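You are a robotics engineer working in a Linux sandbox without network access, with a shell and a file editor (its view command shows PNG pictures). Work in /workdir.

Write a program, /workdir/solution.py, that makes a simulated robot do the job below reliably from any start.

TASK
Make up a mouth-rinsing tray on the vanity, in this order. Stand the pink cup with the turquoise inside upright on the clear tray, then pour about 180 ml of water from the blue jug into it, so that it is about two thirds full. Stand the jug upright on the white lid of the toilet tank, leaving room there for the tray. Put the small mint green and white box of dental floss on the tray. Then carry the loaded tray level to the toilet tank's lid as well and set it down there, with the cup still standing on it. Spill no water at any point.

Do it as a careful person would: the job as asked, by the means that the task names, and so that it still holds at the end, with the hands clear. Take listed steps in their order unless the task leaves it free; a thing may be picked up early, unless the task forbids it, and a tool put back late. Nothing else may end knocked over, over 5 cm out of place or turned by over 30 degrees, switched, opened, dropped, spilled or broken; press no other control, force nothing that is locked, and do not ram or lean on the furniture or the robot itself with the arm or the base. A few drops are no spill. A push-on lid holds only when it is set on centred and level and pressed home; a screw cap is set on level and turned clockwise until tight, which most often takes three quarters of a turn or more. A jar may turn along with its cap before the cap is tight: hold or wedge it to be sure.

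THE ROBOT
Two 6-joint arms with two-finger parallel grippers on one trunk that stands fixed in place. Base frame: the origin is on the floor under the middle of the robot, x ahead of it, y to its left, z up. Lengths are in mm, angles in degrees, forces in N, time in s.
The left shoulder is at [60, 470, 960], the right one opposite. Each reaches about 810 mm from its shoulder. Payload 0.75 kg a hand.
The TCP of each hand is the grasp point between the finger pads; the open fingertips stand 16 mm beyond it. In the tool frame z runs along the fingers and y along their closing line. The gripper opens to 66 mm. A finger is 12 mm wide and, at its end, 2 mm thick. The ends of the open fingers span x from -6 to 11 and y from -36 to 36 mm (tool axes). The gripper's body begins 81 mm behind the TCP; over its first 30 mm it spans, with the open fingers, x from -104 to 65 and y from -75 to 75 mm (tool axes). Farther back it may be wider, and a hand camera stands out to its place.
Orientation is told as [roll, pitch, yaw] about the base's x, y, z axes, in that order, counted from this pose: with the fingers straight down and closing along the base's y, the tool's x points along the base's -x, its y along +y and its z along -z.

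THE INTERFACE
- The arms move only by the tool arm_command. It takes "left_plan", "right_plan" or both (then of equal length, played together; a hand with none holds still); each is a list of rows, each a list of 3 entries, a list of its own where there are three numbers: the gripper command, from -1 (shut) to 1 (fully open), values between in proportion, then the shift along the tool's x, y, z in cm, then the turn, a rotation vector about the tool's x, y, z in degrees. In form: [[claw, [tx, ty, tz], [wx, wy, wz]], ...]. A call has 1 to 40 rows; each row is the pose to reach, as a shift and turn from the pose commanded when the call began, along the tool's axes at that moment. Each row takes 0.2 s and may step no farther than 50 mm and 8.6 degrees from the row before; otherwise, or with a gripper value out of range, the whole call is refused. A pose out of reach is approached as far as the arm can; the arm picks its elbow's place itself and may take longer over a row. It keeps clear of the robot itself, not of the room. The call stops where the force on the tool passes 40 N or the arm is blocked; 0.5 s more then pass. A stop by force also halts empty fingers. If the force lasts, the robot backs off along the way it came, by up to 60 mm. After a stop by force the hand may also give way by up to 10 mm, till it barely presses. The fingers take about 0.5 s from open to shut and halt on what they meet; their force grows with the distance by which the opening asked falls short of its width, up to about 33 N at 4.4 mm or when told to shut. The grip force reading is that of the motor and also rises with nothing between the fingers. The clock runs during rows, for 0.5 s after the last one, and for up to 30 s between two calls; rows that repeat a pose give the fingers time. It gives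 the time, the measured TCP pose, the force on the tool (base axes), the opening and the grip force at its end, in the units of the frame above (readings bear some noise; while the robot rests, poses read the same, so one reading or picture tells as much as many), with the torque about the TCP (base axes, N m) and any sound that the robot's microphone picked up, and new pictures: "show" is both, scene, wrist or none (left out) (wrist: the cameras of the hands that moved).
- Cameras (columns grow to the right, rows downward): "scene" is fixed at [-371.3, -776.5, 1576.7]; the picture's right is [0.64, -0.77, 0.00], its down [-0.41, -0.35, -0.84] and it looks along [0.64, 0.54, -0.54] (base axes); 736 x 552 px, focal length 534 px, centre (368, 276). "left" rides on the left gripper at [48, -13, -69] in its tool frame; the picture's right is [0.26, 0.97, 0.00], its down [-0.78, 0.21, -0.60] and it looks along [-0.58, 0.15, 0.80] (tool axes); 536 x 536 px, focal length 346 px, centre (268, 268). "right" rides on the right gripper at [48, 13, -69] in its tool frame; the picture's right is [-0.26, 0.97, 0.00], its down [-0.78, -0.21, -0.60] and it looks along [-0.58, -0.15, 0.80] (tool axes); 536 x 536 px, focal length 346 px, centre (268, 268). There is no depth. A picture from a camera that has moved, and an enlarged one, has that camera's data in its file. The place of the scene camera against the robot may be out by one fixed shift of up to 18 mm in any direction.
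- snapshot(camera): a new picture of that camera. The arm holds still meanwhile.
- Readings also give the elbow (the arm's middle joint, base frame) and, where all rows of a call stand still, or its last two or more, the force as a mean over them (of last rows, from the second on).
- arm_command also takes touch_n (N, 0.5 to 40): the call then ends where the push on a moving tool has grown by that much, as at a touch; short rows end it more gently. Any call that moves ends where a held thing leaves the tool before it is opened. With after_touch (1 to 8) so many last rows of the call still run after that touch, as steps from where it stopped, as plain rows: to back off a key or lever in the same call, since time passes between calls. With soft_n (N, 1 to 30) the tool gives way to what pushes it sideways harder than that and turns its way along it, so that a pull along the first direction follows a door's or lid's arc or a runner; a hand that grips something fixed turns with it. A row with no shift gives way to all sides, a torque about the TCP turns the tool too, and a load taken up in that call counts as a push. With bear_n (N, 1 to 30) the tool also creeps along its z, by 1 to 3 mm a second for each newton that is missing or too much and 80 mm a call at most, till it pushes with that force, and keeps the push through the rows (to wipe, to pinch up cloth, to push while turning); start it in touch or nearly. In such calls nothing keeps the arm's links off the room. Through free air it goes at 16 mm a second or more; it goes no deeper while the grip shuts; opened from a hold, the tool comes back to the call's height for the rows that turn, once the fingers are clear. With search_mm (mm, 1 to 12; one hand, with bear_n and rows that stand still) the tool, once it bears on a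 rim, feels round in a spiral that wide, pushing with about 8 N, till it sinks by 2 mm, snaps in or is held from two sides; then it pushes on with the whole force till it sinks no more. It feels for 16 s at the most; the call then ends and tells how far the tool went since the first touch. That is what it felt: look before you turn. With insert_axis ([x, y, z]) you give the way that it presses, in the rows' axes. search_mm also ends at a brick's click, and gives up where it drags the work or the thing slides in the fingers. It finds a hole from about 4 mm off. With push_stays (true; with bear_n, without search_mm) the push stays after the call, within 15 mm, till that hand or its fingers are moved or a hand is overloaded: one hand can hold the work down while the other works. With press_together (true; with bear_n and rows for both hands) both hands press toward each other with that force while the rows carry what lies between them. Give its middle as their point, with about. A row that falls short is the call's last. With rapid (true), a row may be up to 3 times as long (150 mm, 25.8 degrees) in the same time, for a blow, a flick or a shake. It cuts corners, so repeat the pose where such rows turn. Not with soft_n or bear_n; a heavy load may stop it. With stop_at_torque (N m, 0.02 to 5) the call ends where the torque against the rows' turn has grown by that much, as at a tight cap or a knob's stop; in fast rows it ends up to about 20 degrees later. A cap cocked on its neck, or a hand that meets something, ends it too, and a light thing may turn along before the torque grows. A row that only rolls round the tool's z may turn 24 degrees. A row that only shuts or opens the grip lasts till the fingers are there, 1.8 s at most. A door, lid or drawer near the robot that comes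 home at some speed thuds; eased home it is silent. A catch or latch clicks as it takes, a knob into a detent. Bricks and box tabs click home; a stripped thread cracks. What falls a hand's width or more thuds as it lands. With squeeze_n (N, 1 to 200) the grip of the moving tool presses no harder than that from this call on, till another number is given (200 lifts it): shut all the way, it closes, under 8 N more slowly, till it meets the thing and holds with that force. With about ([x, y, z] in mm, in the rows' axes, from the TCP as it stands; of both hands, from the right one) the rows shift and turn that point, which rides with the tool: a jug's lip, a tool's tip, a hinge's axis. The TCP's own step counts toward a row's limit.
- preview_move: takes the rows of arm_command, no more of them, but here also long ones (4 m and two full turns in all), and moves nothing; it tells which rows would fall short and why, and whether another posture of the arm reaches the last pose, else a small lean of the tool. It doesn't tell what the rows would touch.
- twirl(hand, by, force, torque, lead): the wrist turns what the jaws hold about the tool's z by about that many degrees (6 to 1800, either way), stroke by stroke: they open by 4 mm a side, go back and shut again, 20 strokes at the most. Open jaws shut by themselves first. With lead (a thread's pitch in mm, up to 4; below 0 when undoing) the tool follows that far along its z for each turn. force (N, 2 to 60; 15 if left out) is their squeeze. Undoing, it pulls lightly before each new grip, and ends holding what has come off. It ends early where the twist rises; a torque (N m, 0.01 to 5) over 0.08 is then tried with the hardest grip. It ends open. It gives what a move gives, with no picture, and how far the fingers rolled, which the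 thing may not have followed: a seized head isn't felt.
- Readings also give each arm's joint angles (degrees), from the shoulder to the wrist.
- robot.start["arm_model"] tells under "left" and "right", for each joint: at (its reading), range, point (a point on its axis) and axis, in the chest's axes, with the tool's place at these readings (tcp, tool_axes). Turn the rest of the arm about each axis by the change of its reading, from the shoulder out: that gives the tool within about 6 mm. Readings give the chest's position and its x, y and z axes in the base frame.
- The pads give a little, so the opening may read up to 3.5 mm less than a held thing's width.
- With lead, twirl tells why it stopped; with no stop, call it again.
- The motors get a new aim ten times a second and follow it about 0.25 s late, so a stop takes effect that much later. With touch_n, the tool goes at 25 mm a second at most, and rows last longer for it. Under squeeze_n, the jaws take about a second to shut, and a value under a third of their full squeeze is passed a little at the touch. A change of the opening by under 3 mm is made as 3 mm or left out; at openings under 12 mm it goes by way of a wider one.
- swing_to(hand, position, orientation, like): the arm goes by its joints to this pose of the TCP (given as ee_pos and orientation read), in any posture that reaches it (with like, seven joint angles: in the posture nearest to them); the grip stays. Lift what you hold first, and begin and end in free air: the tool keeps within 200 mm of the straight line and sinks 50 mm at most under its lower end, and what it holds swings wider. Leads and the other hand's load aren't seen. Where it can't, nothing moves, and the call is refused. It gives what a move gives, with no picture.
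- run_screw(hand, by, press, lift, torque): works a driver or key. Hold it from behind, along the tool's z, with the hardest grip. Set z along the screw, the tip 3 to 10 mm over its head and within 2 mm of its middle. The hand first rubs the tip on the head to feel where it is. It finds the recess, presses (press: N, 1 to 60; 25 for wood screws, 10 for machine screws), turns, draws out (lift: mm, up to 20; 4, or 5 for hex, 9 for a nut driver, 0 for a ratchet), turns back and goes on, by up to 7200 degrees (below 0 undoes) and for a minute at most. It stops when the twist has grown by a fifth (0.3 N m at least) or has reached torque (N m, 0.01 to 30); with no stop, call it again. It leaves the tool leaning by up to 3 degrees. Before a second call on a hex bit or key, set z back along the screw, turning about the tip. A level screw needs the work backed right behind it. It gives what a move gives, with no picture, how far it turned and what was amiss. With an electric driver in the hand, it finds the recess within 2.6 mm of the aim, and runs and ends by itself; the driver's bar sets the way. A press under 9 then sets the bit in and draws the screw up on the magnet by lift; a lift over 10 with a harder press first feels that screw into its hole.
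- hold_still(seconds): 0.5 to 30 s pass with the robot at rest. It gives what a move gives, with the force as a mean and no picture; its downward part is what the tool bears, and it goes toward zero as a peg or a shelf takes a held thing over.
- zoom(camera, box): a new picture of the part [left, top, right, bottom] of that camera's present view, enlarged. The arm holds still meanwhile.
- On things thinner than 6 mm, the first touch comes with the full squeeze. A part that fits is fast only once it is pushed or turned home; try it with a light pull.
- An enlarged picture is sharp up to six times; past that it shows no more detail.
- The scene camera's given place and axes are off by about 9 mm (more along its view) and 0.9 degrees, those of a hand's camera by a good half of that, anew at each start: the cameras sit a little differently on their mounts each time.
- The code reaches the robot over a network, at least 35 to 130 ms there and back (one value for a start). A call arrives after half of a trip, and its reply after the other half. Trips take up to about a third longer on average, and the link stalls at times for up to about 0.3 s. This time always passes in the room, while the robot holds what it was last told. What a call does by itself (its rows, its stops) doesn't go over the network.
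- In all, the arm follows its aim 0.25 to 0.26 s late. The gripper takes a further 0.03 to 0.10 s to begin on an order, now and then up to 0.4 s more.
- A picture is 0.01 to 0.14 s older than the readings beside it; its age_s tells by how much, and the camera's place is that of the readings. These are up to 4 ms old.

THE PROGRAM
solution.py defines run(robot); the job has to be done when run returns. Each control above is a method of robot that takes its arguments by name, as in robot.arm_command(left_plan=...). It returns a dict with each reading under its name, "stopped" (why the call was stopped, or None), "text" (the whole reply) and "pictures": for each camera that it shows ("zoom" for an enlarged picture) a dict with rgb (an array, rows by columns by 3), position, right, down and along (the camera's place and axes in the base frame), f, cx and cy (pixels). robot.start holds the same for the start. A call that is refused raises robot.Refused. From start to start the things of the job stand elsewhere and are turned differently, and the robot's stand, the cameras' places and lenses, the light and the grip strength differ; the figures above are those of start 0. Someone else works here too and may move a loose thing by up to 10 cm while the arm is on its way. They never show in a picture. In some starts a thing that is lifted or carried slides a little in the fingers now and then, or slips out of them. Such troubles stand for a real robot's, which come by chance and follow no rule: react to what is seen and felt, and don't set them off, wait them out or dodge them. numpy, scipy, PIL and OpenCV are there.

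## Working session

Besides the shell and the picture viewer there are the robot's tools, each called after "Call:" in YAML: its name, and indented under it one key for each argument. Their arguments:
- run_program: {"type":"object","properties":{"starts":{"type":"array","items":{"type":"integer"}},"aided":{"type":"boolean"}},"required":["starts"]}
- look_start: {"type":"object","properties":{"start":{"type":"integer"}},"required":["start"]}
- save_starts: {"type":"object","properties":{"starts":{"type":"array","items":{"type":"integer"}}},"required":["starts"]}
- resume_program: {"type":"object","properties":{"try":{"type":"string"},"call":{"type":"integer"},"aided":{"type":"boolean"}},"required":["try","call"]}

Start 0 reads:
clock: 0.0
left_ee_pos: [283.1, 64.7, 1098.7]
left_orientation: [0.7, 0.3, 0.0]
left_ft_force: [0.4, -1.4, 0.3]
left_torque: [0.02, 0.04, 0.0]
left_width: 66.0
left_grip_force: 0.0
left_joint angles: [61.2, 24.7, 0.0, 47.7, 0.0, 108.4, 61.2]
left_elbow: [145.9, 313.0, 1208.0]
right_ee_pos: [339.5, -244.5, 1077.3]
right_orientation: [-0.2, 0.4, 0.1]
right_ft_force: [0.0, -0.1, 0.8]
right_torque: [0.0, -0.01, -0.01]
right_width: 66.0
right_grip_force: 0.1
right_joint angles: [38.8, 0.4, 0.0, 86.3, 0.1, 93.8, 38.7]
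right_elbow: [108.0, -431.0, 1260.0]
chest position: [0.1, 0.1, 960.0]
chest axes: [[1.0, 0.0, 0.0], [0.0, 1.0, 0.0], [0.0, 0.0, 1.0]]
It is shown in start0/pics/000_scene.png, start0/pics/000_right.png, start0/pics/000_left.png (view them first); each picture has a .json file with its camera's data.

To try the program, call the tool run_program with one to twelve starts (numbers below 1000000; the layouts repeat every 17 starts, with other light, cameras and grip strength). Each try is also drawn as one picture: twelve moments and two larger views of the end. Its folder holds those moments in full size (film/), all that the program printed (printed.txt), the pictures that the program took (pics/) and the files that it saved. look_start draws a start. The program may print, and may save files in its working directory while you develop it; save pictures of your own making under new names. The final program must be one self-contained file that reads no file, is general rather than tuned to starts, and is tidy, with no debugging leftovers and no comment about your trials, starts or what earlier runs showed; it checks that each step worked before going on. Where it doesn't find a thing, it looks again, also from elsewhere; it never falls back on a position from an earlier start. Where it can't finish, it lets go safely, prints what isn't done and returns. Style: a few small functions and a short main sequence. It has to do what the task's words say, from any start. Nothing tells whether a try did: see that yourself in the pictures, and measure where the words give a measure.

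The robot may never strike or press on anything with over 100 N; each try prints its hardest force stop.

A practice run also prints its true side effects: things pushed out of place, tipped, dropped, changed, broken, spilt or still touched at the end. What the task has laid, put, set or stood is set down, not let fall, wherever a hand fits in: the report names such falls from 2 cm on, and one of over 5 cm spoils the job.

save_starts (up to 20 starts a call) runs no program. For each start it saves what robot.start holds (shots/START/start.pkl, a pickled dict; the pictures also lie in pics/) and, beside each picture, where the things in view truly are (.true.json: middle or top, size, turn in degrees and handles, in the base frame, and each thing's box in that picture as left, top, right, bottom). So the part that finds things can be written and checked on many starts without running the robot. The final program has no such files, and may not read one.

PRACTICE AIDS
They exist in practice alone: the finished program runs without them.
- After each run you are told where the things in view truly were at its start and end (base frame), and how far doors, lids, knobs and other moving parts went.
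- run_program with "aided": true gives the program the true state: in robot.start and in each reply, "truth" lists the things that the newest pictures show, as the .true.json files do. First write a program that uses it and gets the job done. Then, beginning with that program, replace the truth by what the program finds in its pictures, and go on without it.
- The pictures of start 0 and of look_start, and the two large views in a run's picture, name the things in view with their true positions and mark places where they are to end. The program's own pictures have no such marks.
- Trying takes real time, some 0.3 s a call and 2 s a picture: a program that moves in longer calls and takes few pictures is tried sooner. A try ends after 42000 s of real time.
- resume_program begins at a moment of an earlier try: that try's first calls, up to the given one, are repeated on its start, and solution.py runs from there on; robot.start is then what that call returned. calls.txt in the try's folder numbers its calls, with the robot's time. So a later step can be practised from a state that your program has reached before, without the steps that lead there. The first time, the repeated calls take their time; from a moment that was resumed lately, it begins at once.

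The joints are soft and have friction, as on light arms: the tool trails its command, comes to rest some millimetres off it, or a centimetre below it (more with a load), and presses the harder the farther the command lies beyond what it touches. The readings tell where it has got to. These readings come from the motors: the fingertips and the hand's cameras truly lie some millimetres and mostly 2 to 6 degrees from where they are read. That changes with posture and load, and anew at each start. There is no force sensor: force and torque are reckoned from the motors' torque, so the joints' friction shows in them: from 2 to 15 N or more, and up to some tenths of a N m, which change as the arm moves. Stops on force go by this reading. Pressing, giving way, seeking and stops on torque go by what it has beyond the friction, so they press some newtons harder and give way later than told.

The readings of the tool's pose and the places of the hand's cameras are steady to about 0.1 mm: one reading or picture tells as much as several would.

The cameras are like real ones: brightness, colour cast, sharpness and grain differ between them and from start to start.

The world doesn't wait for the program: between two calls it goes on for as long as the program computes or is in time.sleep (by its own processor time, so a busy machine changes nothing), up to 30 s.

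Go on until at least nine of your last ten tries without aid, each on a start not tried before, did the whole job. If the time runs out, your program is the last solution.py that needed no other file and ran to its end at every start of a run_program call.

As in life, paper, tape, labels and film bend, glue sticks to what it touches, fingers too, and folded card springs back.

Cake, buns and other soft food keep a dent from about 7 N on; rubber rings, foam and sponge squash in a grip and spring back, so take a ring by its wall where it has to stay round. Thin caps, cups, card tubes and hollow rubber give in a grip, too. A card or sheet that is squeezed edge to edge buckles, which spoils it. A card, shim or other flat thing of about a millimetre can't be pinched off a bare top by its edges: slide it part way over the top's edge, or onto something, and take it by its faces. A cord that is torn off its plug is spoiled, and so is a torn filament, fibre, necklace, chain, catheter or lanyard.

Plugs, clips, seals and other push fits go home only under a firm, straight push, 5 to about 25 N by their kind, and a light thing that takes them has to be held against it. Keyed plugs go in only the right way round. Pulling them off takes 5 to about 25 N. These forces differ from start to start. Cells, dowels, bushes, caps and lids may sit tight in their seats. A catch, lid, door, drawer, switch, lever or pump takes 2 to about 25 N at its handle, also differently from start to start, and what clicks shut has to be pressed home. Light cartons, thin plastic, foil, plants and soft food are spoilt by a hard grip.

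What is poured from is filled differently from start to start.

```bash
cd /workdir; ls -laR . | head -50; cat start0/pics/*.json; nproc; python3 -c "import cv2, scipy, numpy; print(cv2.__version__, scipy.__version__, numpy.__version__)"; python3 --version
```

```text
.:
total 16
drwxr-xr-x  4 agent agent 4096 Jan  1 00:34 .
drwxr-xr-x 22 root  root  4096 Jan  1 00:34 ..
drwxr-xr-x  2 agent agent 4096 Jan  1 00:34 pics
drwxr-xr-x  3 agent agent 4096 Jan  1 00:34 start0

./pics:
total 8
drwxr-xr-x 2 agent agent 4096 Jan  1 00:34 .
drwxr-xr-x 4 agent agent 4096 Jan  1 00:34 ..

./start0:
total 12
drwxr-xr-x 3 agent agent 4096 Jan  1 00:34 .
drwxr-xr-x 4 agent agent 4096 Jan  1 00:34 ..
drwxr-xr-x 2 agent agent 4096 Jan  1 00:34 pics

./start0/pics:
total 1488
drwxr-xr-x 2 agent agent   4096 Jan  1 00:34 .
drwxr-xr-x 3 agent agent   4096 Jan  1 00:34 ..
-rw-r--r-- 1 agent agent    194 Jan  1  1970 000_left.json
-rw-r--r-- 1 agent agent 441091 Jan  1  1970 000_left.png
-rw-r--r-- 1 agent agent    199 Jan  1  1970 000_right.json
-rw-r--r-- 1 agent agent 417888 Jan  1  1970 000_right.png
-rw-r--r-- 1 agent agent    196 Jan  1  1970 000_scene.json
-rw-r--r-- 1 agent agent 637844 Jan  1  1970 000_scene.png
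{"position": [235.6, 51.0, 1168.0], "right": [-0.2555, 0.9668, 0.013], "down": [0.7789, 0.1978, 0.5951], "along": [0.5727, 0.1622, -0.8036], "f": 346.2, "cx": 268.0, "cy": 268.0, "age_s": 0.052}{"position": [293.6, -232.2, 1145.8], "right": [0.2556, 0.9667, -0.0055], "down": [0.7798, -0.2029, 0.5922], "along": [0.5713, -0.1557, -0.8058], "f": 346.2, "cx": 268.0, "cy": 268.0, "age_s": 0.046}{"position": [-371.3, -776.5, 1576.7], "right": [0.6438, -0.7652, 0.0], "down": [-0.413, -0.3475, -0.8419], "along": [0.6442, 0.542, -0.5397], "f": 534.5, "cx": 368.0, "cy": 276.0, "age_s": 0.027}2
4.12.0 1.16.1 2.3.5
Python 3.13.15
```

View /workdir/start0/pics/000_scene.png

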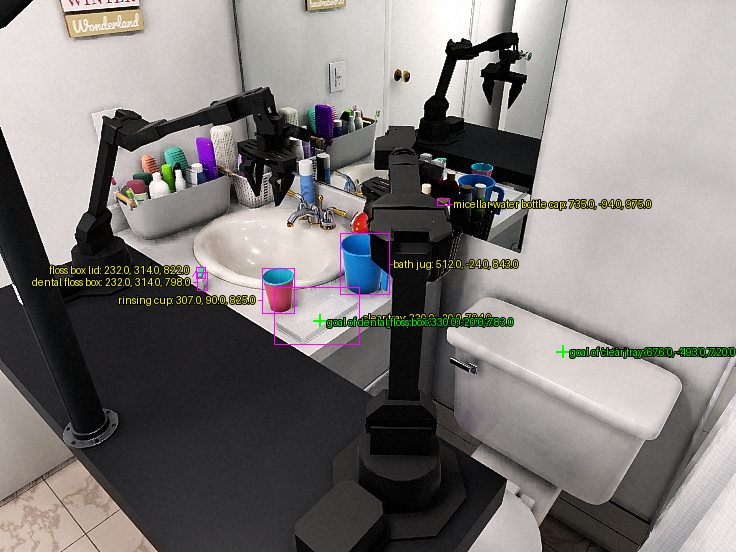

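View /workdir/start0/pics/000_left.png

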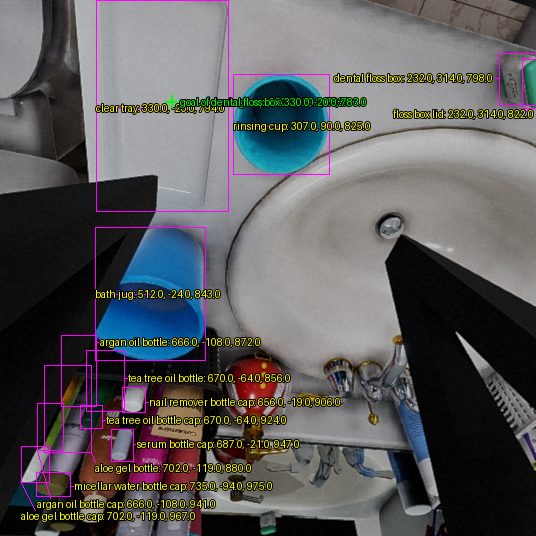

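View /workdir/start0/pics/000_right.png

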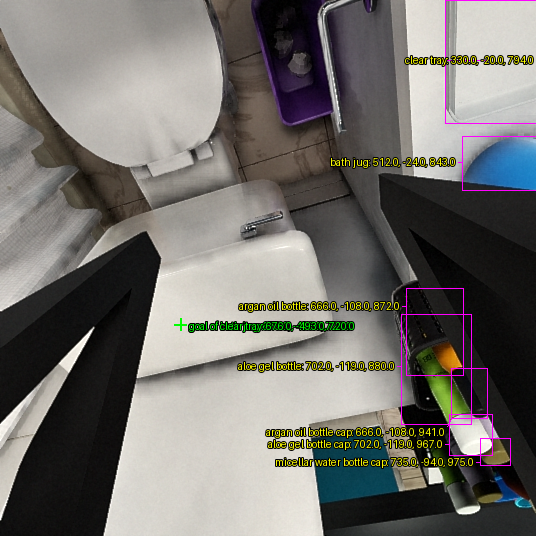

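Call:
save_starts:
  starts: [0,1,2,3,4,5,6,7,8,9,10,11,12,13,14,15,16]

```text
shots/0: start.pkl, pics/000_scene.true.json, pics/000_right.true.json, pics/000_left.true.json
shots/1: start.pkl, pics/000_scene.true.json, pics/000_right.true.json, pics/000_left.true.json
shots/2: start.pkl, pics/000_scene.true.json, pics/000_right.true.json, pics/000_left.true.json
shots/3: start.pkl, pics/000_scene.true.json, pics/000_right.true.json, pics/000_left.true.json
shots/4: start.pkl, pics/000_scene.true.json, pics/000_right.true.json, pics/000_left.true.json
shots/5: start.pkl, pics/000_scene.true.json, pics/000_right.true.json, pics/000_left.true.json
shots/6: start.pkl, pics/000_scene.true.json, pics/000_right.true.json, pics/000_left.true.json
shots/7: start.pkl, pics/000_scene.true.json, pics/000_right.true.json, pics/000_left.true.json
shots/8: start.pkl, pics/000_scene.true.json, pics/000_right.true.json, pics/000_left.true.json
shots/9: start.pkl, pics/000_scene.true.json, pics/000_right.true.json, pics/000_left.true.json
shots/10: start.pkl, pics/000_scene.true.json, pics/000_right.true.json, pics/000_left.true.json
shots/11: start.pkl, pics/000_scene.true.json, pics/000_right.true.json, pics/000_left.true.json
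shots/12: start.pkl, pics/000_scene.true.json, pics/000_right.true.json, pics/000_left.true.json
shots/13: start.pkl, pics/000_scene.true.json, pics/000_right.true.json, pics/000_left.true.json
shots/14: start.pkl, pics/000_scene.true.json, pics/000_right.true.json, pics/000_left.true.json
shots/15: start.pkl, pics/000_scene.true.json, pics/000_right.true.json, pics/000_left.true.json
shots/16: start.pkl, pics/000_scene.true.json, pics/000_right.true.json, pics/000_left.true.json
```

```bash
cd /workdir; ls shots/0 shots/0/pics; cat shots/0/pics/000_scene.true.json; echo; python3 -c "
import pickle,pprint
s=pickle.load(open('shots/0/start.pkl','rb'))
for k,v in s.items():
    if k=='pictures':
        for c,p in v.items(): print(c,{a:(b if a!='rgb' else b.shape) for a,b in p.items()})
    else: print(k, repr(v))
"
```

```text
shots/0:
pics
start.pkl

shots/0/pics:
000_left.json
000_left.png
000_left.true.json
000_right.json
000_right.png
000_right.true.json
000_scene.json
000_scene.png
000_scene.true.json
{"time_s": 0.0, "things": [{"name": "rinsing cup", "centre": [307.0, 90.0, 825.0], "size": [76.0, 76.0, 90.0], "yaw": 170.0, "tilt": 0, "foot_top_z": [780.0, 870.0], "box": [262, 268, 294, 313]}, {"name": "clear tray", "top": [330.0, -20.0, 783.0], "size": [170.0, 80.0], "yaw": 0.0}, {"name": "bath jug", "centre": [512.0, -24.0, 843.0], "size": [151.0, 109.0, 125.0], "yaw": -99.0, "tilt": 0, "foot_top_z": [780.0, 905.0], "box": [340, 233, 389, 294]}, {"name": "toilet tank lid", "top": [676.0, -493.0, 720.0], "size": [460.0, 180.0], "yaw": -90.0}, {"name": "dental floss box", "centre": [232.0, 314.0, 798.0], "size": [42.0, 18.0, 36.0], "yaw": 46.0, "tilt": 0, "foot_top_z": [780.0, 816.0], "box": [197, 272, 207, 290]}, {"name": "clear tray", "centre": [330.0, -20.0, 794.0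], "size": [200.0, 105.0, 28.0], "yaw": 0.0, "tilt": 0, "foot_top_z": [780.0, 808.0], "box": [274, 287, 359, 344]}, {"name": "floss box lid", "centre": [232.0, 314.0, 822.0], "handles": [[238.0, 308.0, 822.0]], "moves": "turns", "axis": [-0.7, -0.72, 0.0], "pivot": [226.0, 320.0, 816.0], "now": -0.0, "shut_open": [0.0, 140.0], "box": [196, 267, 205, 278]}, {"name": "argan oil bottle cap", "centre": [666.0, -108.0, 941.0], "size": [19.0, 18.0, 50.0], "yaw": -90.0, "tilt": 0, "foot_top_z": [916.0, 966.0]}, {"name": "aloe gel bottle cap", "centre": [702.0, -119.0, 967.0], "size": [34.0, 31.0, 30.0], "yaw": -90.0, "tilt": 0, "foot_top_z": [952.0, 982.0]}, {"name": "tea tree oil bottle cap", "centre": [670.0, -64.0, 924.0], "size": [21.0, 20.0, 20.0], "yaw": -90.0, "tilt": 0, "foot_top_z": [914.0, 934.0]}, {"name": "argan oil bottle", "centre": [666.0, -108.0, 872.0], "size": [28.0, 28.0, 177.0], "yaw": -90.0, "tilt": 0, "foot_top_z": [784.0, 961.0]}, {"name": "nail remover bottle cap", "centre": [656.0, -19.0, 906.0], "size": [26.0, 24.0, 20.0], "yaw": -90.0, "tilt": 0, "foot_top_z": [896.0, 916.0]}, {"name": "serum bottle cap", "centre": [687.0, -21.0, 947.0], "size": [19.0, 18.0, 30.0], "yaw": -90.0, "tilt": 0, "foot_top_z": [932.0, 962.0]}, {"name": "aloe gel bottle", "centre": [702.0, -119.0, 880.0], "size": [33.0, 33.0, 193.0], "yaw": -90.0, "tilt": 0, "foot_top_z": [784.0, 977.0]}, {"name": "micellar water bottle cap", "centre": [735.0, -94.0, 975.0], "size": [35.0, 32.0, 14.0], "yaw": -90.0, "tilt": 0, "foot_top_z": [968.0, 982.0], "box": [437, 198, 449, 205]}, {"name": "tea tree oil bottle", "centre": [670.0, -64.0, 856.0], "size": [28.0, 28.0, 145.0], "yaw": -90.0, "tilt": 0, "foot_top_z": [784.0, 929.0]}]}
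stopped None
text 'clock: 0.0\nleft_ee_pos: [283.1, 64.7, 1098.7]\nleft_orientation: [0.7, 0.3, 0.0]\nleft_ft_force: [0.4, -1.4, 0.3]\nleft_torque: [0.02, 0.04, 0.0]\nleft_width: 66.0\nleft_grip_force: 0.0\nleft_joint angles: [61.2, 24.7, 0.0, 47.7, 0.0, 108.4, 61.2]\nleft_elbow: [145.9, 313.0, 1208.0]\nright_ee_pos: [339.5, -244.5, 1077.3]\nright_orientation: [-0.2, 0.4, 0.1]\nright_ft_force: [0.0, -0.1, 0.8]\nright_torque: [0.0, -0.01, -0.01]\nright_width: 66.0\nright_grip_force: 0.1\nright_joint angles: [38.8, 0.4, 0.0, 86.3, 0.1, 93.8, 38.7]\nright_elbow: [108.0, -431.0, 1260.0]\nchest position: [0.1, 0.1, 960.0]\nchest axes: [[1.0, 0.0, 0.0], [0.0, 1.0, 0.0], [0.0, 0.0, 1.0]]'
clock 0.0
left_ee_pos [283.1, 64.7, 1098.7]
left_orientation [0.7, 0.3, 0.0]
left_ft_force [0.4, -1.4, 0.3]
left_torque [0.02, 0.04, 0.0]
left_width 66.0
left_grip_force 0.0
left_joint angles [61.2, 24.7, 0.0, 47.7, 0.0, 108.4, 61.2]
left_elbow [145.9, 313.0, 1208.0]
right_ee_pos [339.5, -244.5, 1077.3]
right_orientation [-0.2, 0.4, 0.1]
right_ft_force [0.0, -0.1, 0.8]
right_torque [0.0, -0.01, -0.01]
right_width 66.0
right_grip_force 0.1
right_joint angles [38.8, 0.4, 0.0, 86.3, 0.1, 93.8, 38.7]
right_elbow [108.0, -431.0, 1260.0]
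chest position [0.1, 0.1, 960.0]
chest axes [[1.0, 0.0, 0.0], [0.0, 1.0, 0.0], [0.0, 0.0, 1.0]]
scene {'position': array([-371.3, -776.5, 1576.7]), 'right': array([ 0.6438, -0.7652,  0.    ]), 'down': array([-0.413 , -0.3475, -0.8419]), 'along': array([ 0.6442,  0.542 , -0.5397]), 'f': 534.5, 'cx': 368.0, 'cy': 276.0, 'age_s': 0.027, 'rgb': (552, 736, 3)}
right {'position': array([ 293.6, -232.2, 1145.8]), 'right': array([ 0.2556,  0.9667, -0.0055]), 'down': array([ 0.7798, -0.2029,  0.5922]), 'along': array([ 0.5713, -0.1557, -0.8058]), 'f': 346.2, 'cx': 268.0, 'cy': 268.0, 'age_s': 0.046, 'rgb': (536, 536, 3)}
left {'position': array([ 235.6,   51. , 1168. ]), 'right': array([-0.2555,  0.9668,  0.013 ]), 'down': array([0.7789, 0.1978, 0.5951]), 'along': array([ 0.5727,  0.1622, -0.8036]), 'f': 346.2, 'cx': 268.0, 'cy': 268.0, 'age_s': 0.052, 'rgb': (536, 536, 3)}
arm_model {'left': {'at': [61.19, 24.65, 0.0, 47.72, 0.0, 108.4, 61.15], 'range': [[-175.0, 175.0], [-104.0, 70.0], [0.0, 0.0], [2.0, 178.0], [-175.0, 175.0], [-105.0, 126.0], [-175.0, 175.0]], 'point': [[60.0, 470.0, -48.1], [60.0, 470.0, 0.0], [60.0, 470.0, 0.0], [146.4, 312.9, 247.8], [238.3, 145.9, 308.4], [284.2, 62.4, 338.6], [283.5, 63.6, 233.9]], 'axis': [[0.0, 0.0, -1.0], [0.8762, 0.4819, 0.0], [0.0, 0.0, 0.0], [0.8762, 0.4819, 0.0], [-0.4593, 0.8351, -0.3028], [0.8762, 0.4819, 0.0], [0.0065, -0.0118, 0.9999]], 'slides': [False, False, False, False, False, False, False], 'tcp': [283.0, 64.8, 138.9], 'tool_axes': [[-1.0, -0.0002, 0.0057], [-0.0001, 0.9999, 0.0118], [-0.0057, 0.0118, -0.9999]]}, 'right': {'at': [38.84, 0.36, 0.0, 86.33, 0.1, 93.81, 38.74], 'range': [[-175.0, 175.0], [-104.0, 70.0], [0.0, 0.0], [2.0, 178.0], [-175.0, 175.0], [-105.0, 126.0], [-175.0, 175.0]], 'point': [[60.0, -470.0, -48.0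], [60.0, -470.0, 0.0], [60.0, -470.0, 0.0], [107.9, -431.5, 299.6], [263.4, -306.2, 311.2], [341.1, -243.6, 317.0], [340.3, -244.1, 212.2]], 'axis': [[0.0, 0.0, 1.0], [-0.6271, 0.7789, 0.0], [0.0, 0.0, 0.0], [-0.6271, 0.7789, 0.0], [0.7776, 0.6261, 0.0578], [-0.6272, 0.7788, 0.0018], [-0.0078, -0.004, -1.0]], 'slides': [False, False, False, False, False, False, False], 'tcp': [339.6, -244.4, 117.2], 'tool_axes': [[-1.0, -0.0011, 0.007], [-0.0011, 1.0, -0.004], [-0.007, -0.004, -1.0]]}}
```

```bash
cd /workdir; cat > summ.py <<'E'
import json,pickle,sys,glob,os
for i in (sorted(int(x) for x in os.listdir('shots')) if len(sys.argv)<2 else map(int,sys.argv[1:])):
    s=pickle.load(open(f'shots/{i}/start.pkl','rb'))
    T={}
    for c in ['scene','left','right']:
        for t in json.load(open(f'shots/{i}/pics/000_{c}.true.json'))['things']:
            T[(t['name'],'top' in t)]=t
    print(i,'L',s['left_ee_pos'],s['left_orientation'],'R',s['right_ee_pos'],s['right_orientation'],'cam',s['scene']['position'],s['scene']['f'],s['left']['f'], s['chest position'])
    for k in [('rinsing cup',False),('clear tray',False),('bath jug',False),('dental floss box',False),('toilet tank lid',True),('argan oil bottle',False)]:
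        t=T.get(k)
        if t: print('    ',k[0],t.get('centre',t.get('top')),t['size'],t['yaw'])
        else: print('    ',k[0],None)
E
python3 summ.py
python3 -c "
from PIL import Image
for c,n in (('scene',0),('left',1),('right',2)):
  for part in (0,1):
    ims=[Image.open(f'shots/{i}/pics/000_{c}.png') for i in range(part*9,min(17,part*9+9))]
    w,h=ims[0].size
    M=Image.new('RGB',(w*3,h*3))
    for k,im in enumerate(ims): M.paste(im,((k%3)*w,(k//3)*h))
    M.save(f'pics/m_{c}{part}.png')
"
```

```text
Traceback (most recent call last):
  File "/workdir/summ.py", line 8, in <module>
    print(i,'L',s['left_ee_pos'],s['left_orientation'],'R',s['right_ee_pos'],s['right_orientation'],'cam',s['scene']['position'],s['scene']['f'],s['left']['f'], s['chest position'])
                                                                                                          ~^^^^^^^^^
KeyError: 'scene'
```

View /workdir/pics/m_scene0.png

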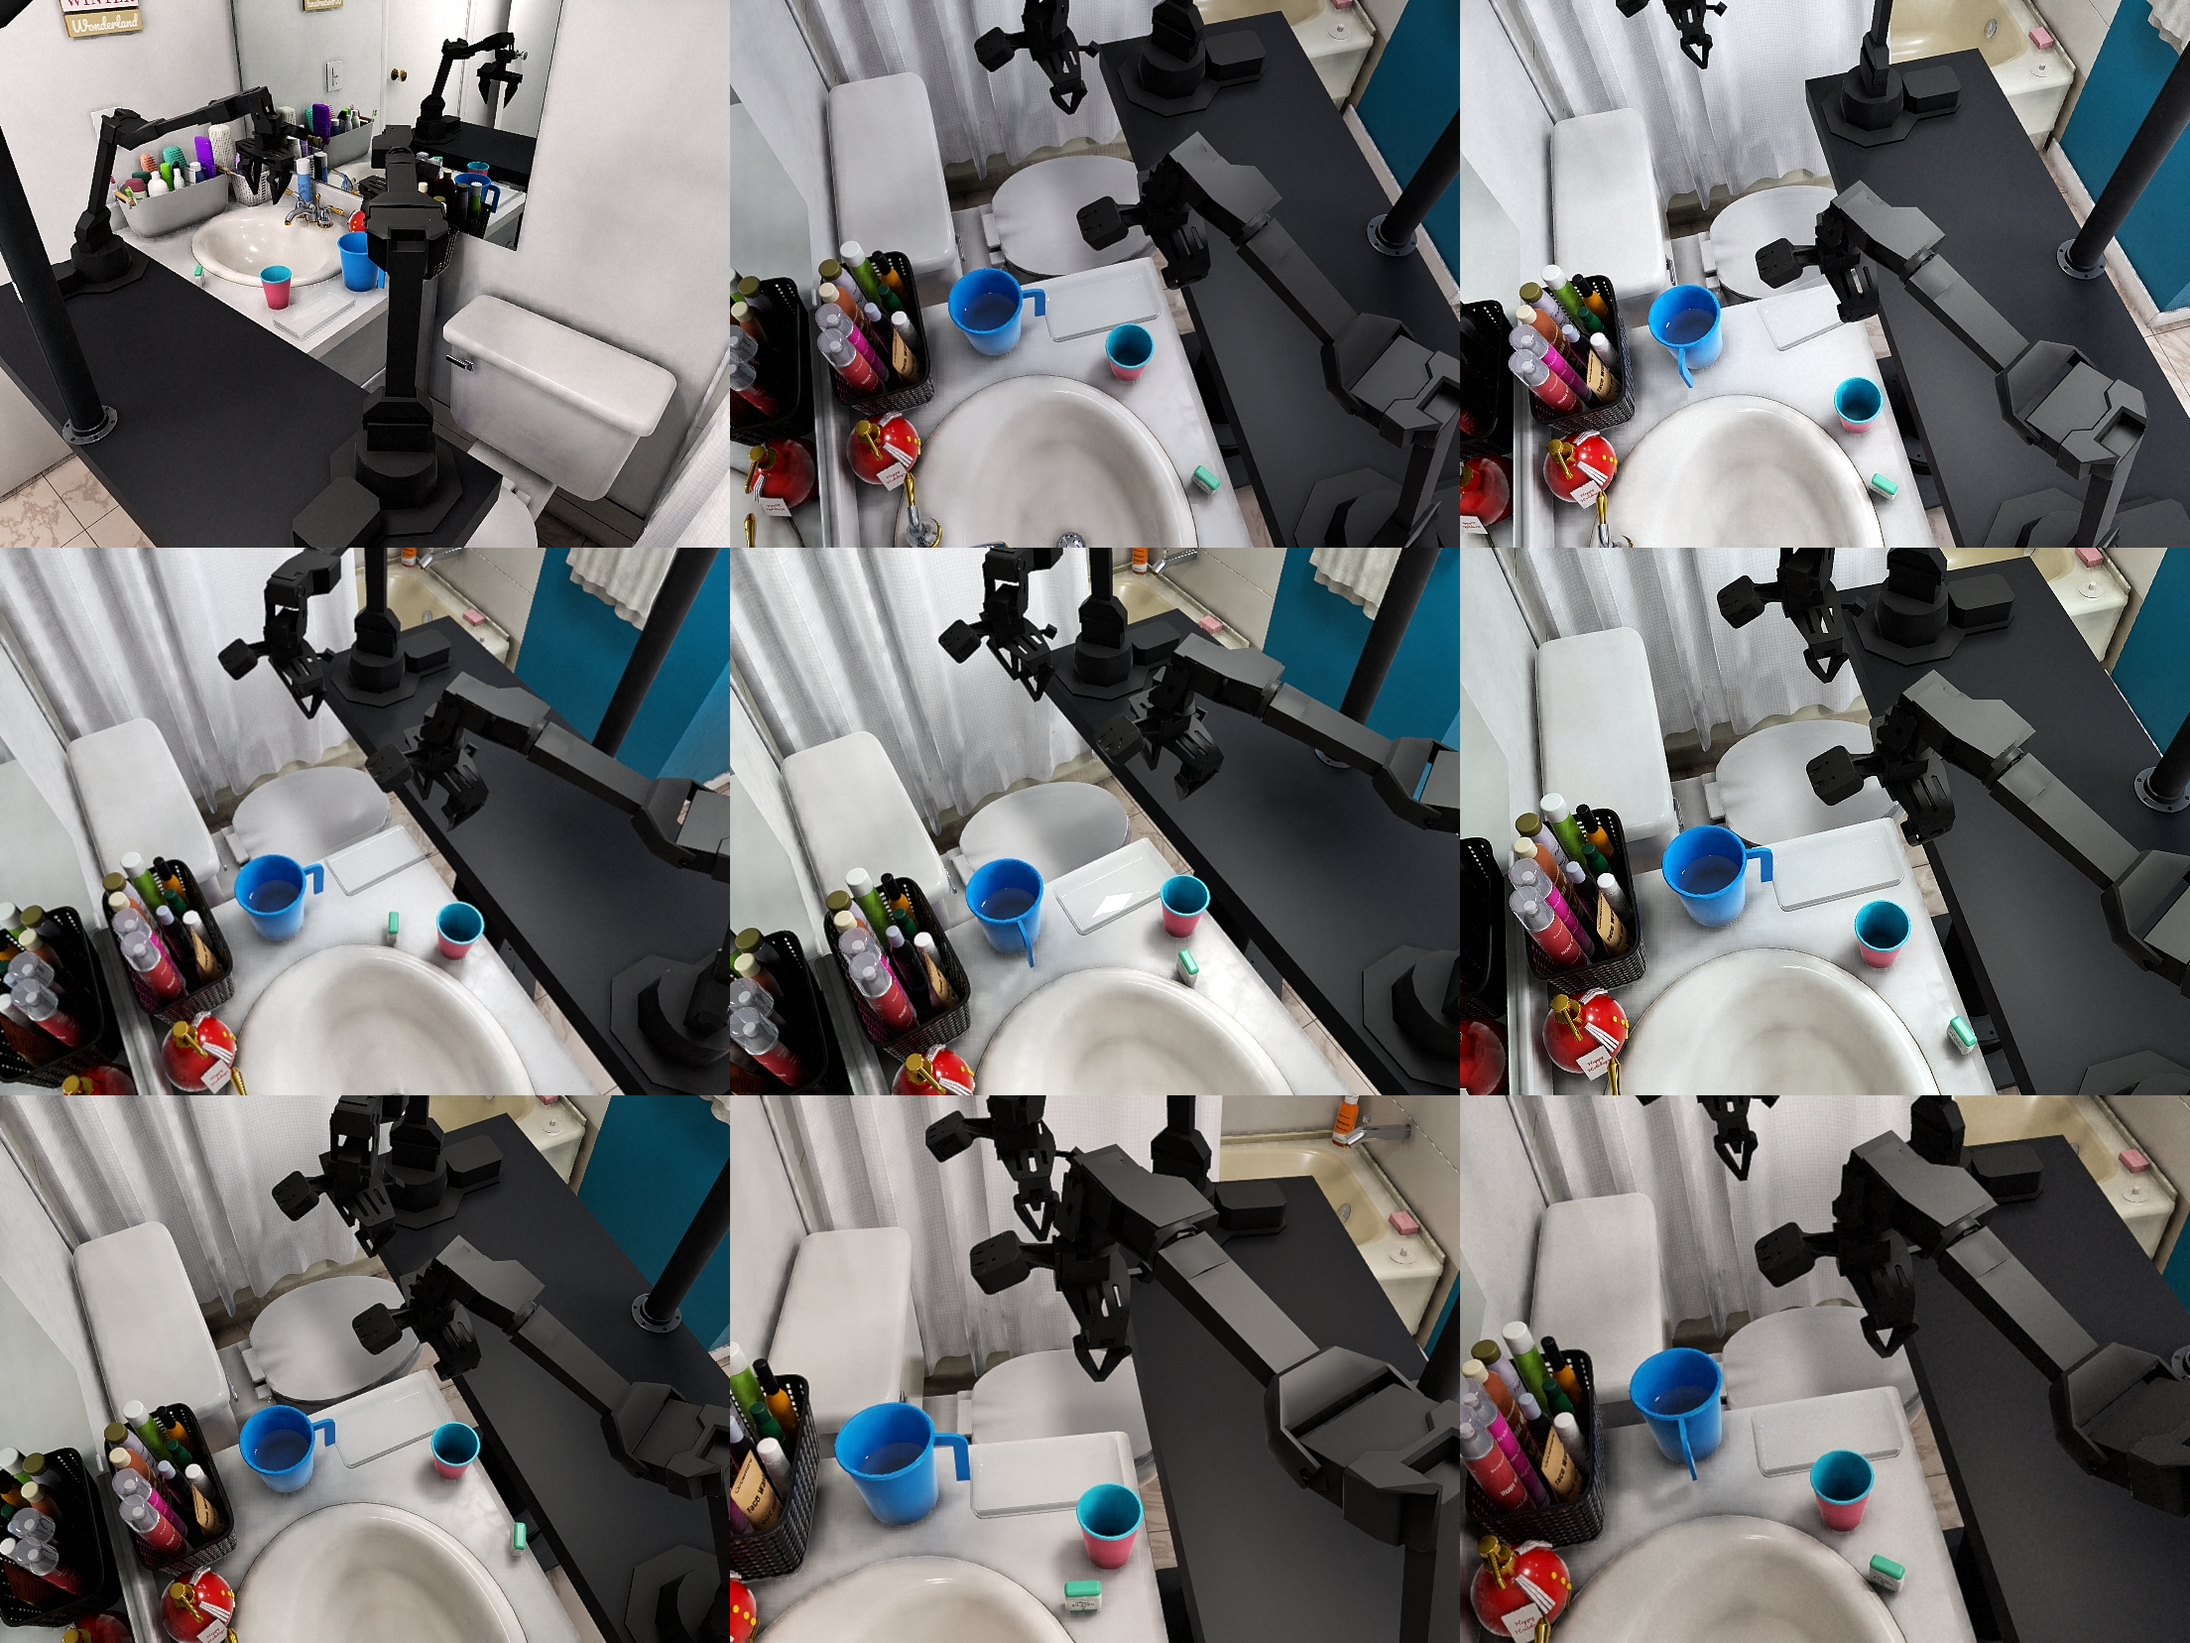

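```bash
cd /workdir; python3 -c "
import pickle
s=pickle.load(open('shots/0/start.pkl','rb')); print(s.keys())"; sed -i "s/s\['scene'\]/s['pictures']['scene']/g; s/s\['left'\]/s['pictures']['left']/g" summ.py; python3 summ.py
```

```text
dict_keys(['stopped', 'text', 'clock', 'left_ee_pos', 'left_orientation', 'left_ft_force', 'left_torque', 'left_width', 'left_grip_force', 'left_joint angles', 'left_elbow', 'right_ee_pos', 'right_orientation', 'right_ft_force', 'right_torque', 'right_width', 'right_grip_force', 'right_joint angles', 'right_elbow', 'chest position', 'chest axes', 'pictures', 'arm_model'])
0 L [283.1, 64.7, 1098.7] [0.7, 0.3, 0.0] R [339.5, -244.5, 1077.3] [-0.2, 0.4, 0.1] cam [-371.3 -776.5 1576.7] 534.5 346.2 [0.1, 0.1, 960.0]
     rinsing cup [307.0, 90.0, 825.0] [76.0, 76.0, 90.0] 170.0
     clear tray [330.0, -20.0, 794.0] [200.0, 105.0, 28.0] 0.0
     bath jug [512.0, -24.0, 843.0] [151.0, 109.0, 125.0] -99.0
     dental floss box [232.0, 314.0, 798.0] [42.0, 18.0, 36.0] 46.0
     toilet tank lid [676.0, -493.0, 720.0] [460.0, 180.0] -90.0
     argan oil bottle [666.0, -108.0, 872.0] [28.0, 28.0, 177.0] -90.0
1 L [273.8, 98.2, 1120.2] [0.7, 0.4, -0.1] R [331.8, -254.9, 1077.0] [-0.2, 0.4, 0.1] cam [ 461.9  481.5 1867.8] 689.3 346.2 [0.1, 0.1, 960.1]
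     rinsing cup [313.0, 99.0, 825.0] [76.0, 76.0, 90.0] -13.0
     clear tray [330.0, -20.0, 794.0] [200.0, 105.0, 28.0] 0.0
     bath jug [500.0, -20.0, 843.0] [151.0, 109.0, 125.0] 180.0
     dental floss box [252.0, 318.0, 798.0] [42.0, 18.0, 36.0] 123.0
     toilet tank lid [676.0, -493.0, 720.0] [460.0, 180.0] -90.0
     argan oil bottle [666.0, -108.0, 872.0] [28.0, 28.0, 177.0] -90.0
2 L [274.1, 95.6, 1076.0] [0.6, 0.3, -0.1] R [396.0, -470.4, 1070.5] [0.1, 0.7, 0.0] cam [ 409.4  489.6 1840. ] 638.2 346.2 [-0.1, -0.0, 959.9]
     rinsing cup [271.0, 169.0, 825.0] [76.0, 76.0, 90.0] 48.0
     clear tray [290.0, -47.0, 794.0] [200.0, 105.0, 28.0] -168.0
     bath jug [519.0, -13.0, 843.0] [151.0, 109.0, 125.0] 77.0
     dental floss box [263.0, 295.0, 798.0] [42.0, 18.0, 36.0] 135.0
     toilet tank lid [676.0, -493.0, 720.0] [460.0, 180.0] -90.0
     argan oil bottle None
3 L [277.1, 87.5, 1075.3] [0.7, 0.4, 0.0] R [354.6, -222.1, 1076.3] [-0.4, 0.4, 0.2] cam [ 616.1  474.5 1723.7] 574.5 346.2 [0.1, 0.1, 960.0]
     rinsing cup [271.0, 178.0, 825.0] [76.0, 76.0, 90.0] -5.0
     clear tray [296.0, -46.0, 794.0] [200.0, 105.0, 28.0] -179.0
     bath jug [500.0, -20.0, 843.0] [151.0, 109.0, 125.0] 180.0
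     dental floss box [353.0, 105.0, 798.0] [42.0, 18.0, 36.0] -122.0
     toilet tank lid [676.0, -493.0, 720.0] [460.0, 180.0] -90.0
     argan oil bottle [666.0, -108.0, 872.0] [28.0, 28.0, 177.0] -90.0
4 L [280.8, 74.6, 1075.6] [0.6, 0.3, -0.1] R [354.0, -223.0, 1076.7] [-0.4, 0.4, 0.1] cam [ 659.4  509.2 1696.4] 615.6 346.2 [0.0, 0.0, 960.0]
     rinsing cup [268.0, 137.0, 825.0] [76.0, 76.0, 90.0] -96.0
     clear tray [330.0, 30.0, 794.0] [200.0, 105.0, 28.0] 0.0
     bath jug [518.0, 27.0, 843.0] [151.0, 109.0, 125.0] 86.0
     dental floss box [312.0, 218.0, 798.0] [42.0, 18.0, 36.0] -98.0
     toilet tank lid [676.0, -443.0, 720.0] [460.0, 180.0] -90.0
     argan oil bottle [666.0, -58.0, 872.0] [28.0, 28.0, 177.0] -90.0
5 L [276.3, 89.1, 1075.7] [0.7, 0.3, 0.0] R [312.7, -166.8, 1099.8] [-0.5, 0.3, 0.1] cam [ 470.6  527.5 1800.7] 738.4 346.2 [0.0, 0.1, 960.1]
     rinsing cup [301.0, 124.0, 825.0] [76.0, 76.0, 90.0] -164.0
     clear tray [330.0, -20.0, 794.0] [200.0, 105.0, 28.0] 0.0
     bath jug [500.0, -20.0, 843.0] [151.0, 109.0, 125.0] 180.0
     dental floss box [234.0, 279.0, 798.0] [42.0, 18.0, 36.0] 107.0
     toilet tank lid [676.0, -493.0, 720.0] [460.0, 180.0] -90.0
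     argan oil bottle [666.0, -108.0, 872.0] [28.0, 28.0, 177.0] -90.0
6 L [287.4, 40.4, 1075.1] [0.7, 0.3, -0.1] R [308.1, -174.5, 1121.9] [-0.5, 0.5, 0.1] cam [ 554.   440.1 1844.1] 663.2 346.2 [-0.1, 0.1, 960.0]
     rinsing cup [260.0, 90.0, 825.0] [76.0, 76.0, 90.0] -90.0
     clear tray [330.0, -20.0, 794.0] [200.0, 105.0, 28.0] 0.0
     bath jug [500.0, -20.0, 843.0] [151.0, 109.0, 125.0] 180.0
     dental floss box [228.0, 254.0, 798.0] [42.0, 18.0, 36.0] 58.0
     toilet tank lid [676.0, -493.0, 720.0] [460.0, 180.0] -90.0
     argan oil bottle None
7 L [278.1, 84.0, 1075.3] [0.6, 0.3, -0.1] R [315.0, -162.1, 1076.5] [-0.4, 0.4, 0.1] cam [ 334.8  623.4 1599.5] 734.4 346.2 [0.1, 0.1, 960.1]
     rinsing cup [260.0, 140.0, 825.0] [76.0, 76.0, 90.0] -90.0
     clear tray [330.0, 30.0, 794.0] [200.0, 105.0, 28.0] 0.0
     bath jug [500.0, 30.0, 843.0] [151.0, 109.0, 125.0] 180.0
     dental floss box [300.0, 210.0, 798.0] [42.0, 18.0, 36.0] 177.0
     toilet tank lid [676.0, -443.0, 720.0] [460.0, 180.0] -90.0
     argan oil bottle [666.0, -58.0, 872.0] [28.0, 28.0, 177.0] -90.0
8 L [286.1, 48.8, 1074.1] [0.8, 0.4, -0.1] R [399.1, -290.1, 1076.7] [-0.3, 0.4, 0.1] cam [ 425.7  581.5 1654.9] 752.8 346.2 [-0.2, 0.0, 960.0]
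     rinsing cup [330.0, 97.0, 825.0] [76.0, 76.0, 90.0] -98.0
     clear tray [330.0, -20.0, 794.0] [200.0, 105.0, 28.0] 0.0
     bath jug [517.0, -41.0, 843.0] [151.0, 109.0, 125.0] 93.0
     dental floss box [296.0, 201.0, 798.0] [42.0, 18.0, 36.0] 142.0
     toilet tank lid [676.0, -493.0, 720.0] [460.0, 180.0] -90.0
     argan oil bottle [666.0, -108.0, 872.0] [28.0, 28.0, 177.0] -90.0
9 L [276.3, 89.0, 1108.6] [0.6, 0.3, -0.1] R [366.0, -267.3, 1076.8] [-0.4, 0.5, 0.1] cam [ 303.6  443.7 1815.4] 702.8 346.2 [0.2, 0.2, 959.9]
     rinsing cup [312.0, 106.0, 825.0] [76.0, 76.0, 90.0] 44.0
     clear tray [330.0, -20.0, 794.0] [200.0, 105.0, 28.0] 0.0
     bath jug [500.0, -20.0, 843.0] [151.0, 109.0, 125.0] 180.0
     dental floss box [233.0, 206.0, 798.0] [42.0, 18.0, 36.0] -14.0
     toilet tank lid [676.0, -493.0, 720.0] [460.0, 180.0] -90.0
     argan oil bottle [666.0, -108.0, 872.0] [28.0, 28.0, 177.0] -90.0
10 L [286.9, 46.5, 1098.2] [0.7, 0.3, 0.0] R [283.8, -211.5, 1123.5] [-0.2, 0.5, 0.0] cam [ -457.5 -1154.5  1686.1] 718.7 346.2 [0.0, -0.1, 960.1]
     rinsing cup [293.0, 114.0, 825.0] [76.0, 76.0, 90.0] -97.0
     clear tray [333.0, -51.0, 794.0] [200.0, 105.0, 28.0] -1.0
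     bath jug [518.0, -23.0, 843.0] [151.0, 109.0, 125.0] 97.0
     dental floss box [253.0, 254.0, 798.0] [42.0, 18.0, 36.0] -13.0
     toilet tank lid [676.0, -493.0, 720.0] [460.0, 180.0] -90.0
     argan oil bottle None
11 L [266.0, 116.7, 1076.0] [0.6, 0.3, 0.0] R [313.4, -165.6, 1077.0] [-0.4, 0.4, 0.1] cam [ 252.3  483.2 1743.8] 706.2 346.2 [-0.1, 0.1, 960.0]
     rinsing cup [262.0, 183.0, 825.0] [76.0, 76.0, 90.0] 6.0
     clear tray [330.0, 30.0, 794.0] [200.0, 105.0, 28.0] 0.0
     bath jug [500.0, 30.0, 843.0] [151.0, 109.0, 125.0] 180.0
     dental floss box [371.0, 142.0, 798.0] [42.0, 18.0, 36.0] 50.0
     toilet tank lid [676.0, -443.0, 720.0] [460.0, 180.0] -90.0
     argan oil bottle [666.0, -58.0, 872.0] [28.0, 28.0, 177.0] -90.0
12 L [278.7, 81.8, 1075.7] [0.7, 0.3, -0.1] R [314.9, -162.1, 1076.5] [-0.4, 0.4, 0.1] cam [ 168.7  532.4 1788.1] 582.2 346.2 [0.1, -0.2, 959.8]
     rinsing cup [310.0, 140.0, 825.0] [76.0, 76.0, 90.0] -90.0
     clear tray [333.0, 20.0, 794.0] [200.0, 105.0, 28.0] -180.0
     bath jug [550.0, 30.0, 843.0] [151.0, 109.0, 125.0] 180.0
     dental floss box [300.0, 325.0, 798.0] [42.0, 18.0, 36.0] -62.0
     toilet tank lid [726.0, -443.0, 720.0] [460.0, 180.0] -90.0
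     argan oil bottle None
13 L [273.5, 97.3, 1075.7] [0.6, 0.3, -0.1] R [306.6, -177.7, 1077.2] [-0.4, 0.3, 0.0] cam [  629.6 -1164.5  1499.4] 510.6 346.2 [0.0, 0.1, 959.9]
     rinsing cup [302.0, 116.0, 825.0] [76.0, 76.0, 90.0] -174.0
     clear tray [380.0, -20.0, 794.0] [200.0, 105.0, 28.0] 0.0
     bath jug [550.0, -20.0, 843.0] [151.0, 109.0, 125.0] 180.0
     dental floss box [280.0, 311.0, 798.0] [42.0, 18.0, 36.0] 17.0
     toilet tank lid [726.0, -493.0, 720.0] [460.0, 180.0] -90.0
     argan oil bottle None
14 L [273.2, 96.6, 1075.7] [0.6, 0.3, -0.1] R [266.8, -114.0, 1076.5] [-0.5, 0.3, 0.0] cam [ 495.9  678.3 1579.6] 701.0 346.2 [0.2, 0.1, 959.9]
     rinsing cup [260.0, 140.0, 825.0] [76.0, 76.0, 90.0] -90.0
     clear tray [330.0, 30.0, 794.0] [200.0, 105.0, 28.0] 0.0
     bath jug [516.0, 70.0, 843.0] [151.0, 109.0, 125.0] 94.0
     dental floss box [275.0, 263.0, 798.0] [42.0, 18.0, 36.0] -180.0
     toilet tank lid [676.0, -443.0, 720.0] [460.0, 180.0] -90.0
     argan oil bottle None
15 L [268.8, 109.6, 1076.1] [0.6, 0.4, -0.1] R [272.1, -100.4, 1075.9] [-0.6, 0.3, 0.1] cam [ 590.1  604.9 1732.1] 628.6 346.2 [0.0, -0.1, 960.0]
     rinsing cup [359.0, 142.0, 825.0] [76.0, 76.0, 90.0] -86.0
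     clear tray [380.0, 30.0, 794.0] [200.0, 105.0, 28.0] 0.0
     bath jug [567.0, 46.0, 843.0] [151.0, 109.0, 125.0] -94.0
     dental floss box [293.0, 311.0, 798.0] [42.0, 18.0, 36.0] 27.0
     toilet tank lid [726.0, -443.0, 720.0] [460.0, 180.0] -90.0
     argan oil bottle None
16 L [276.8, 87.2, 1075.3] [0.7, 0.3, 0.1] R [262.7, -122.6, 1127.6] [-0.6, 0.3, 0.0] cam [ 413.2  421.3 1836.2] 658.3 346.2 [-0.2, -0.0, 959.9]
     rinsing cup [267.0, 216.0, 825.0] [76.0, 76.0, 90.0] 76.0
     clear tray [330.0, 30.0, 794.0] [200.0, 105.0, 28.0] 0.0
     bath jug [500.0, 30.0, 843.0] [151.0, 109.0, 125.0] 180.0
     dental floss box [349.0, 117.0, 798.0] [42.0, 18.0, 36.0] -148.0
     toilet tank lid [676.0, -443.0, 720.0] [460.0, 180.0] -90.0
     argan oil bottle None
```

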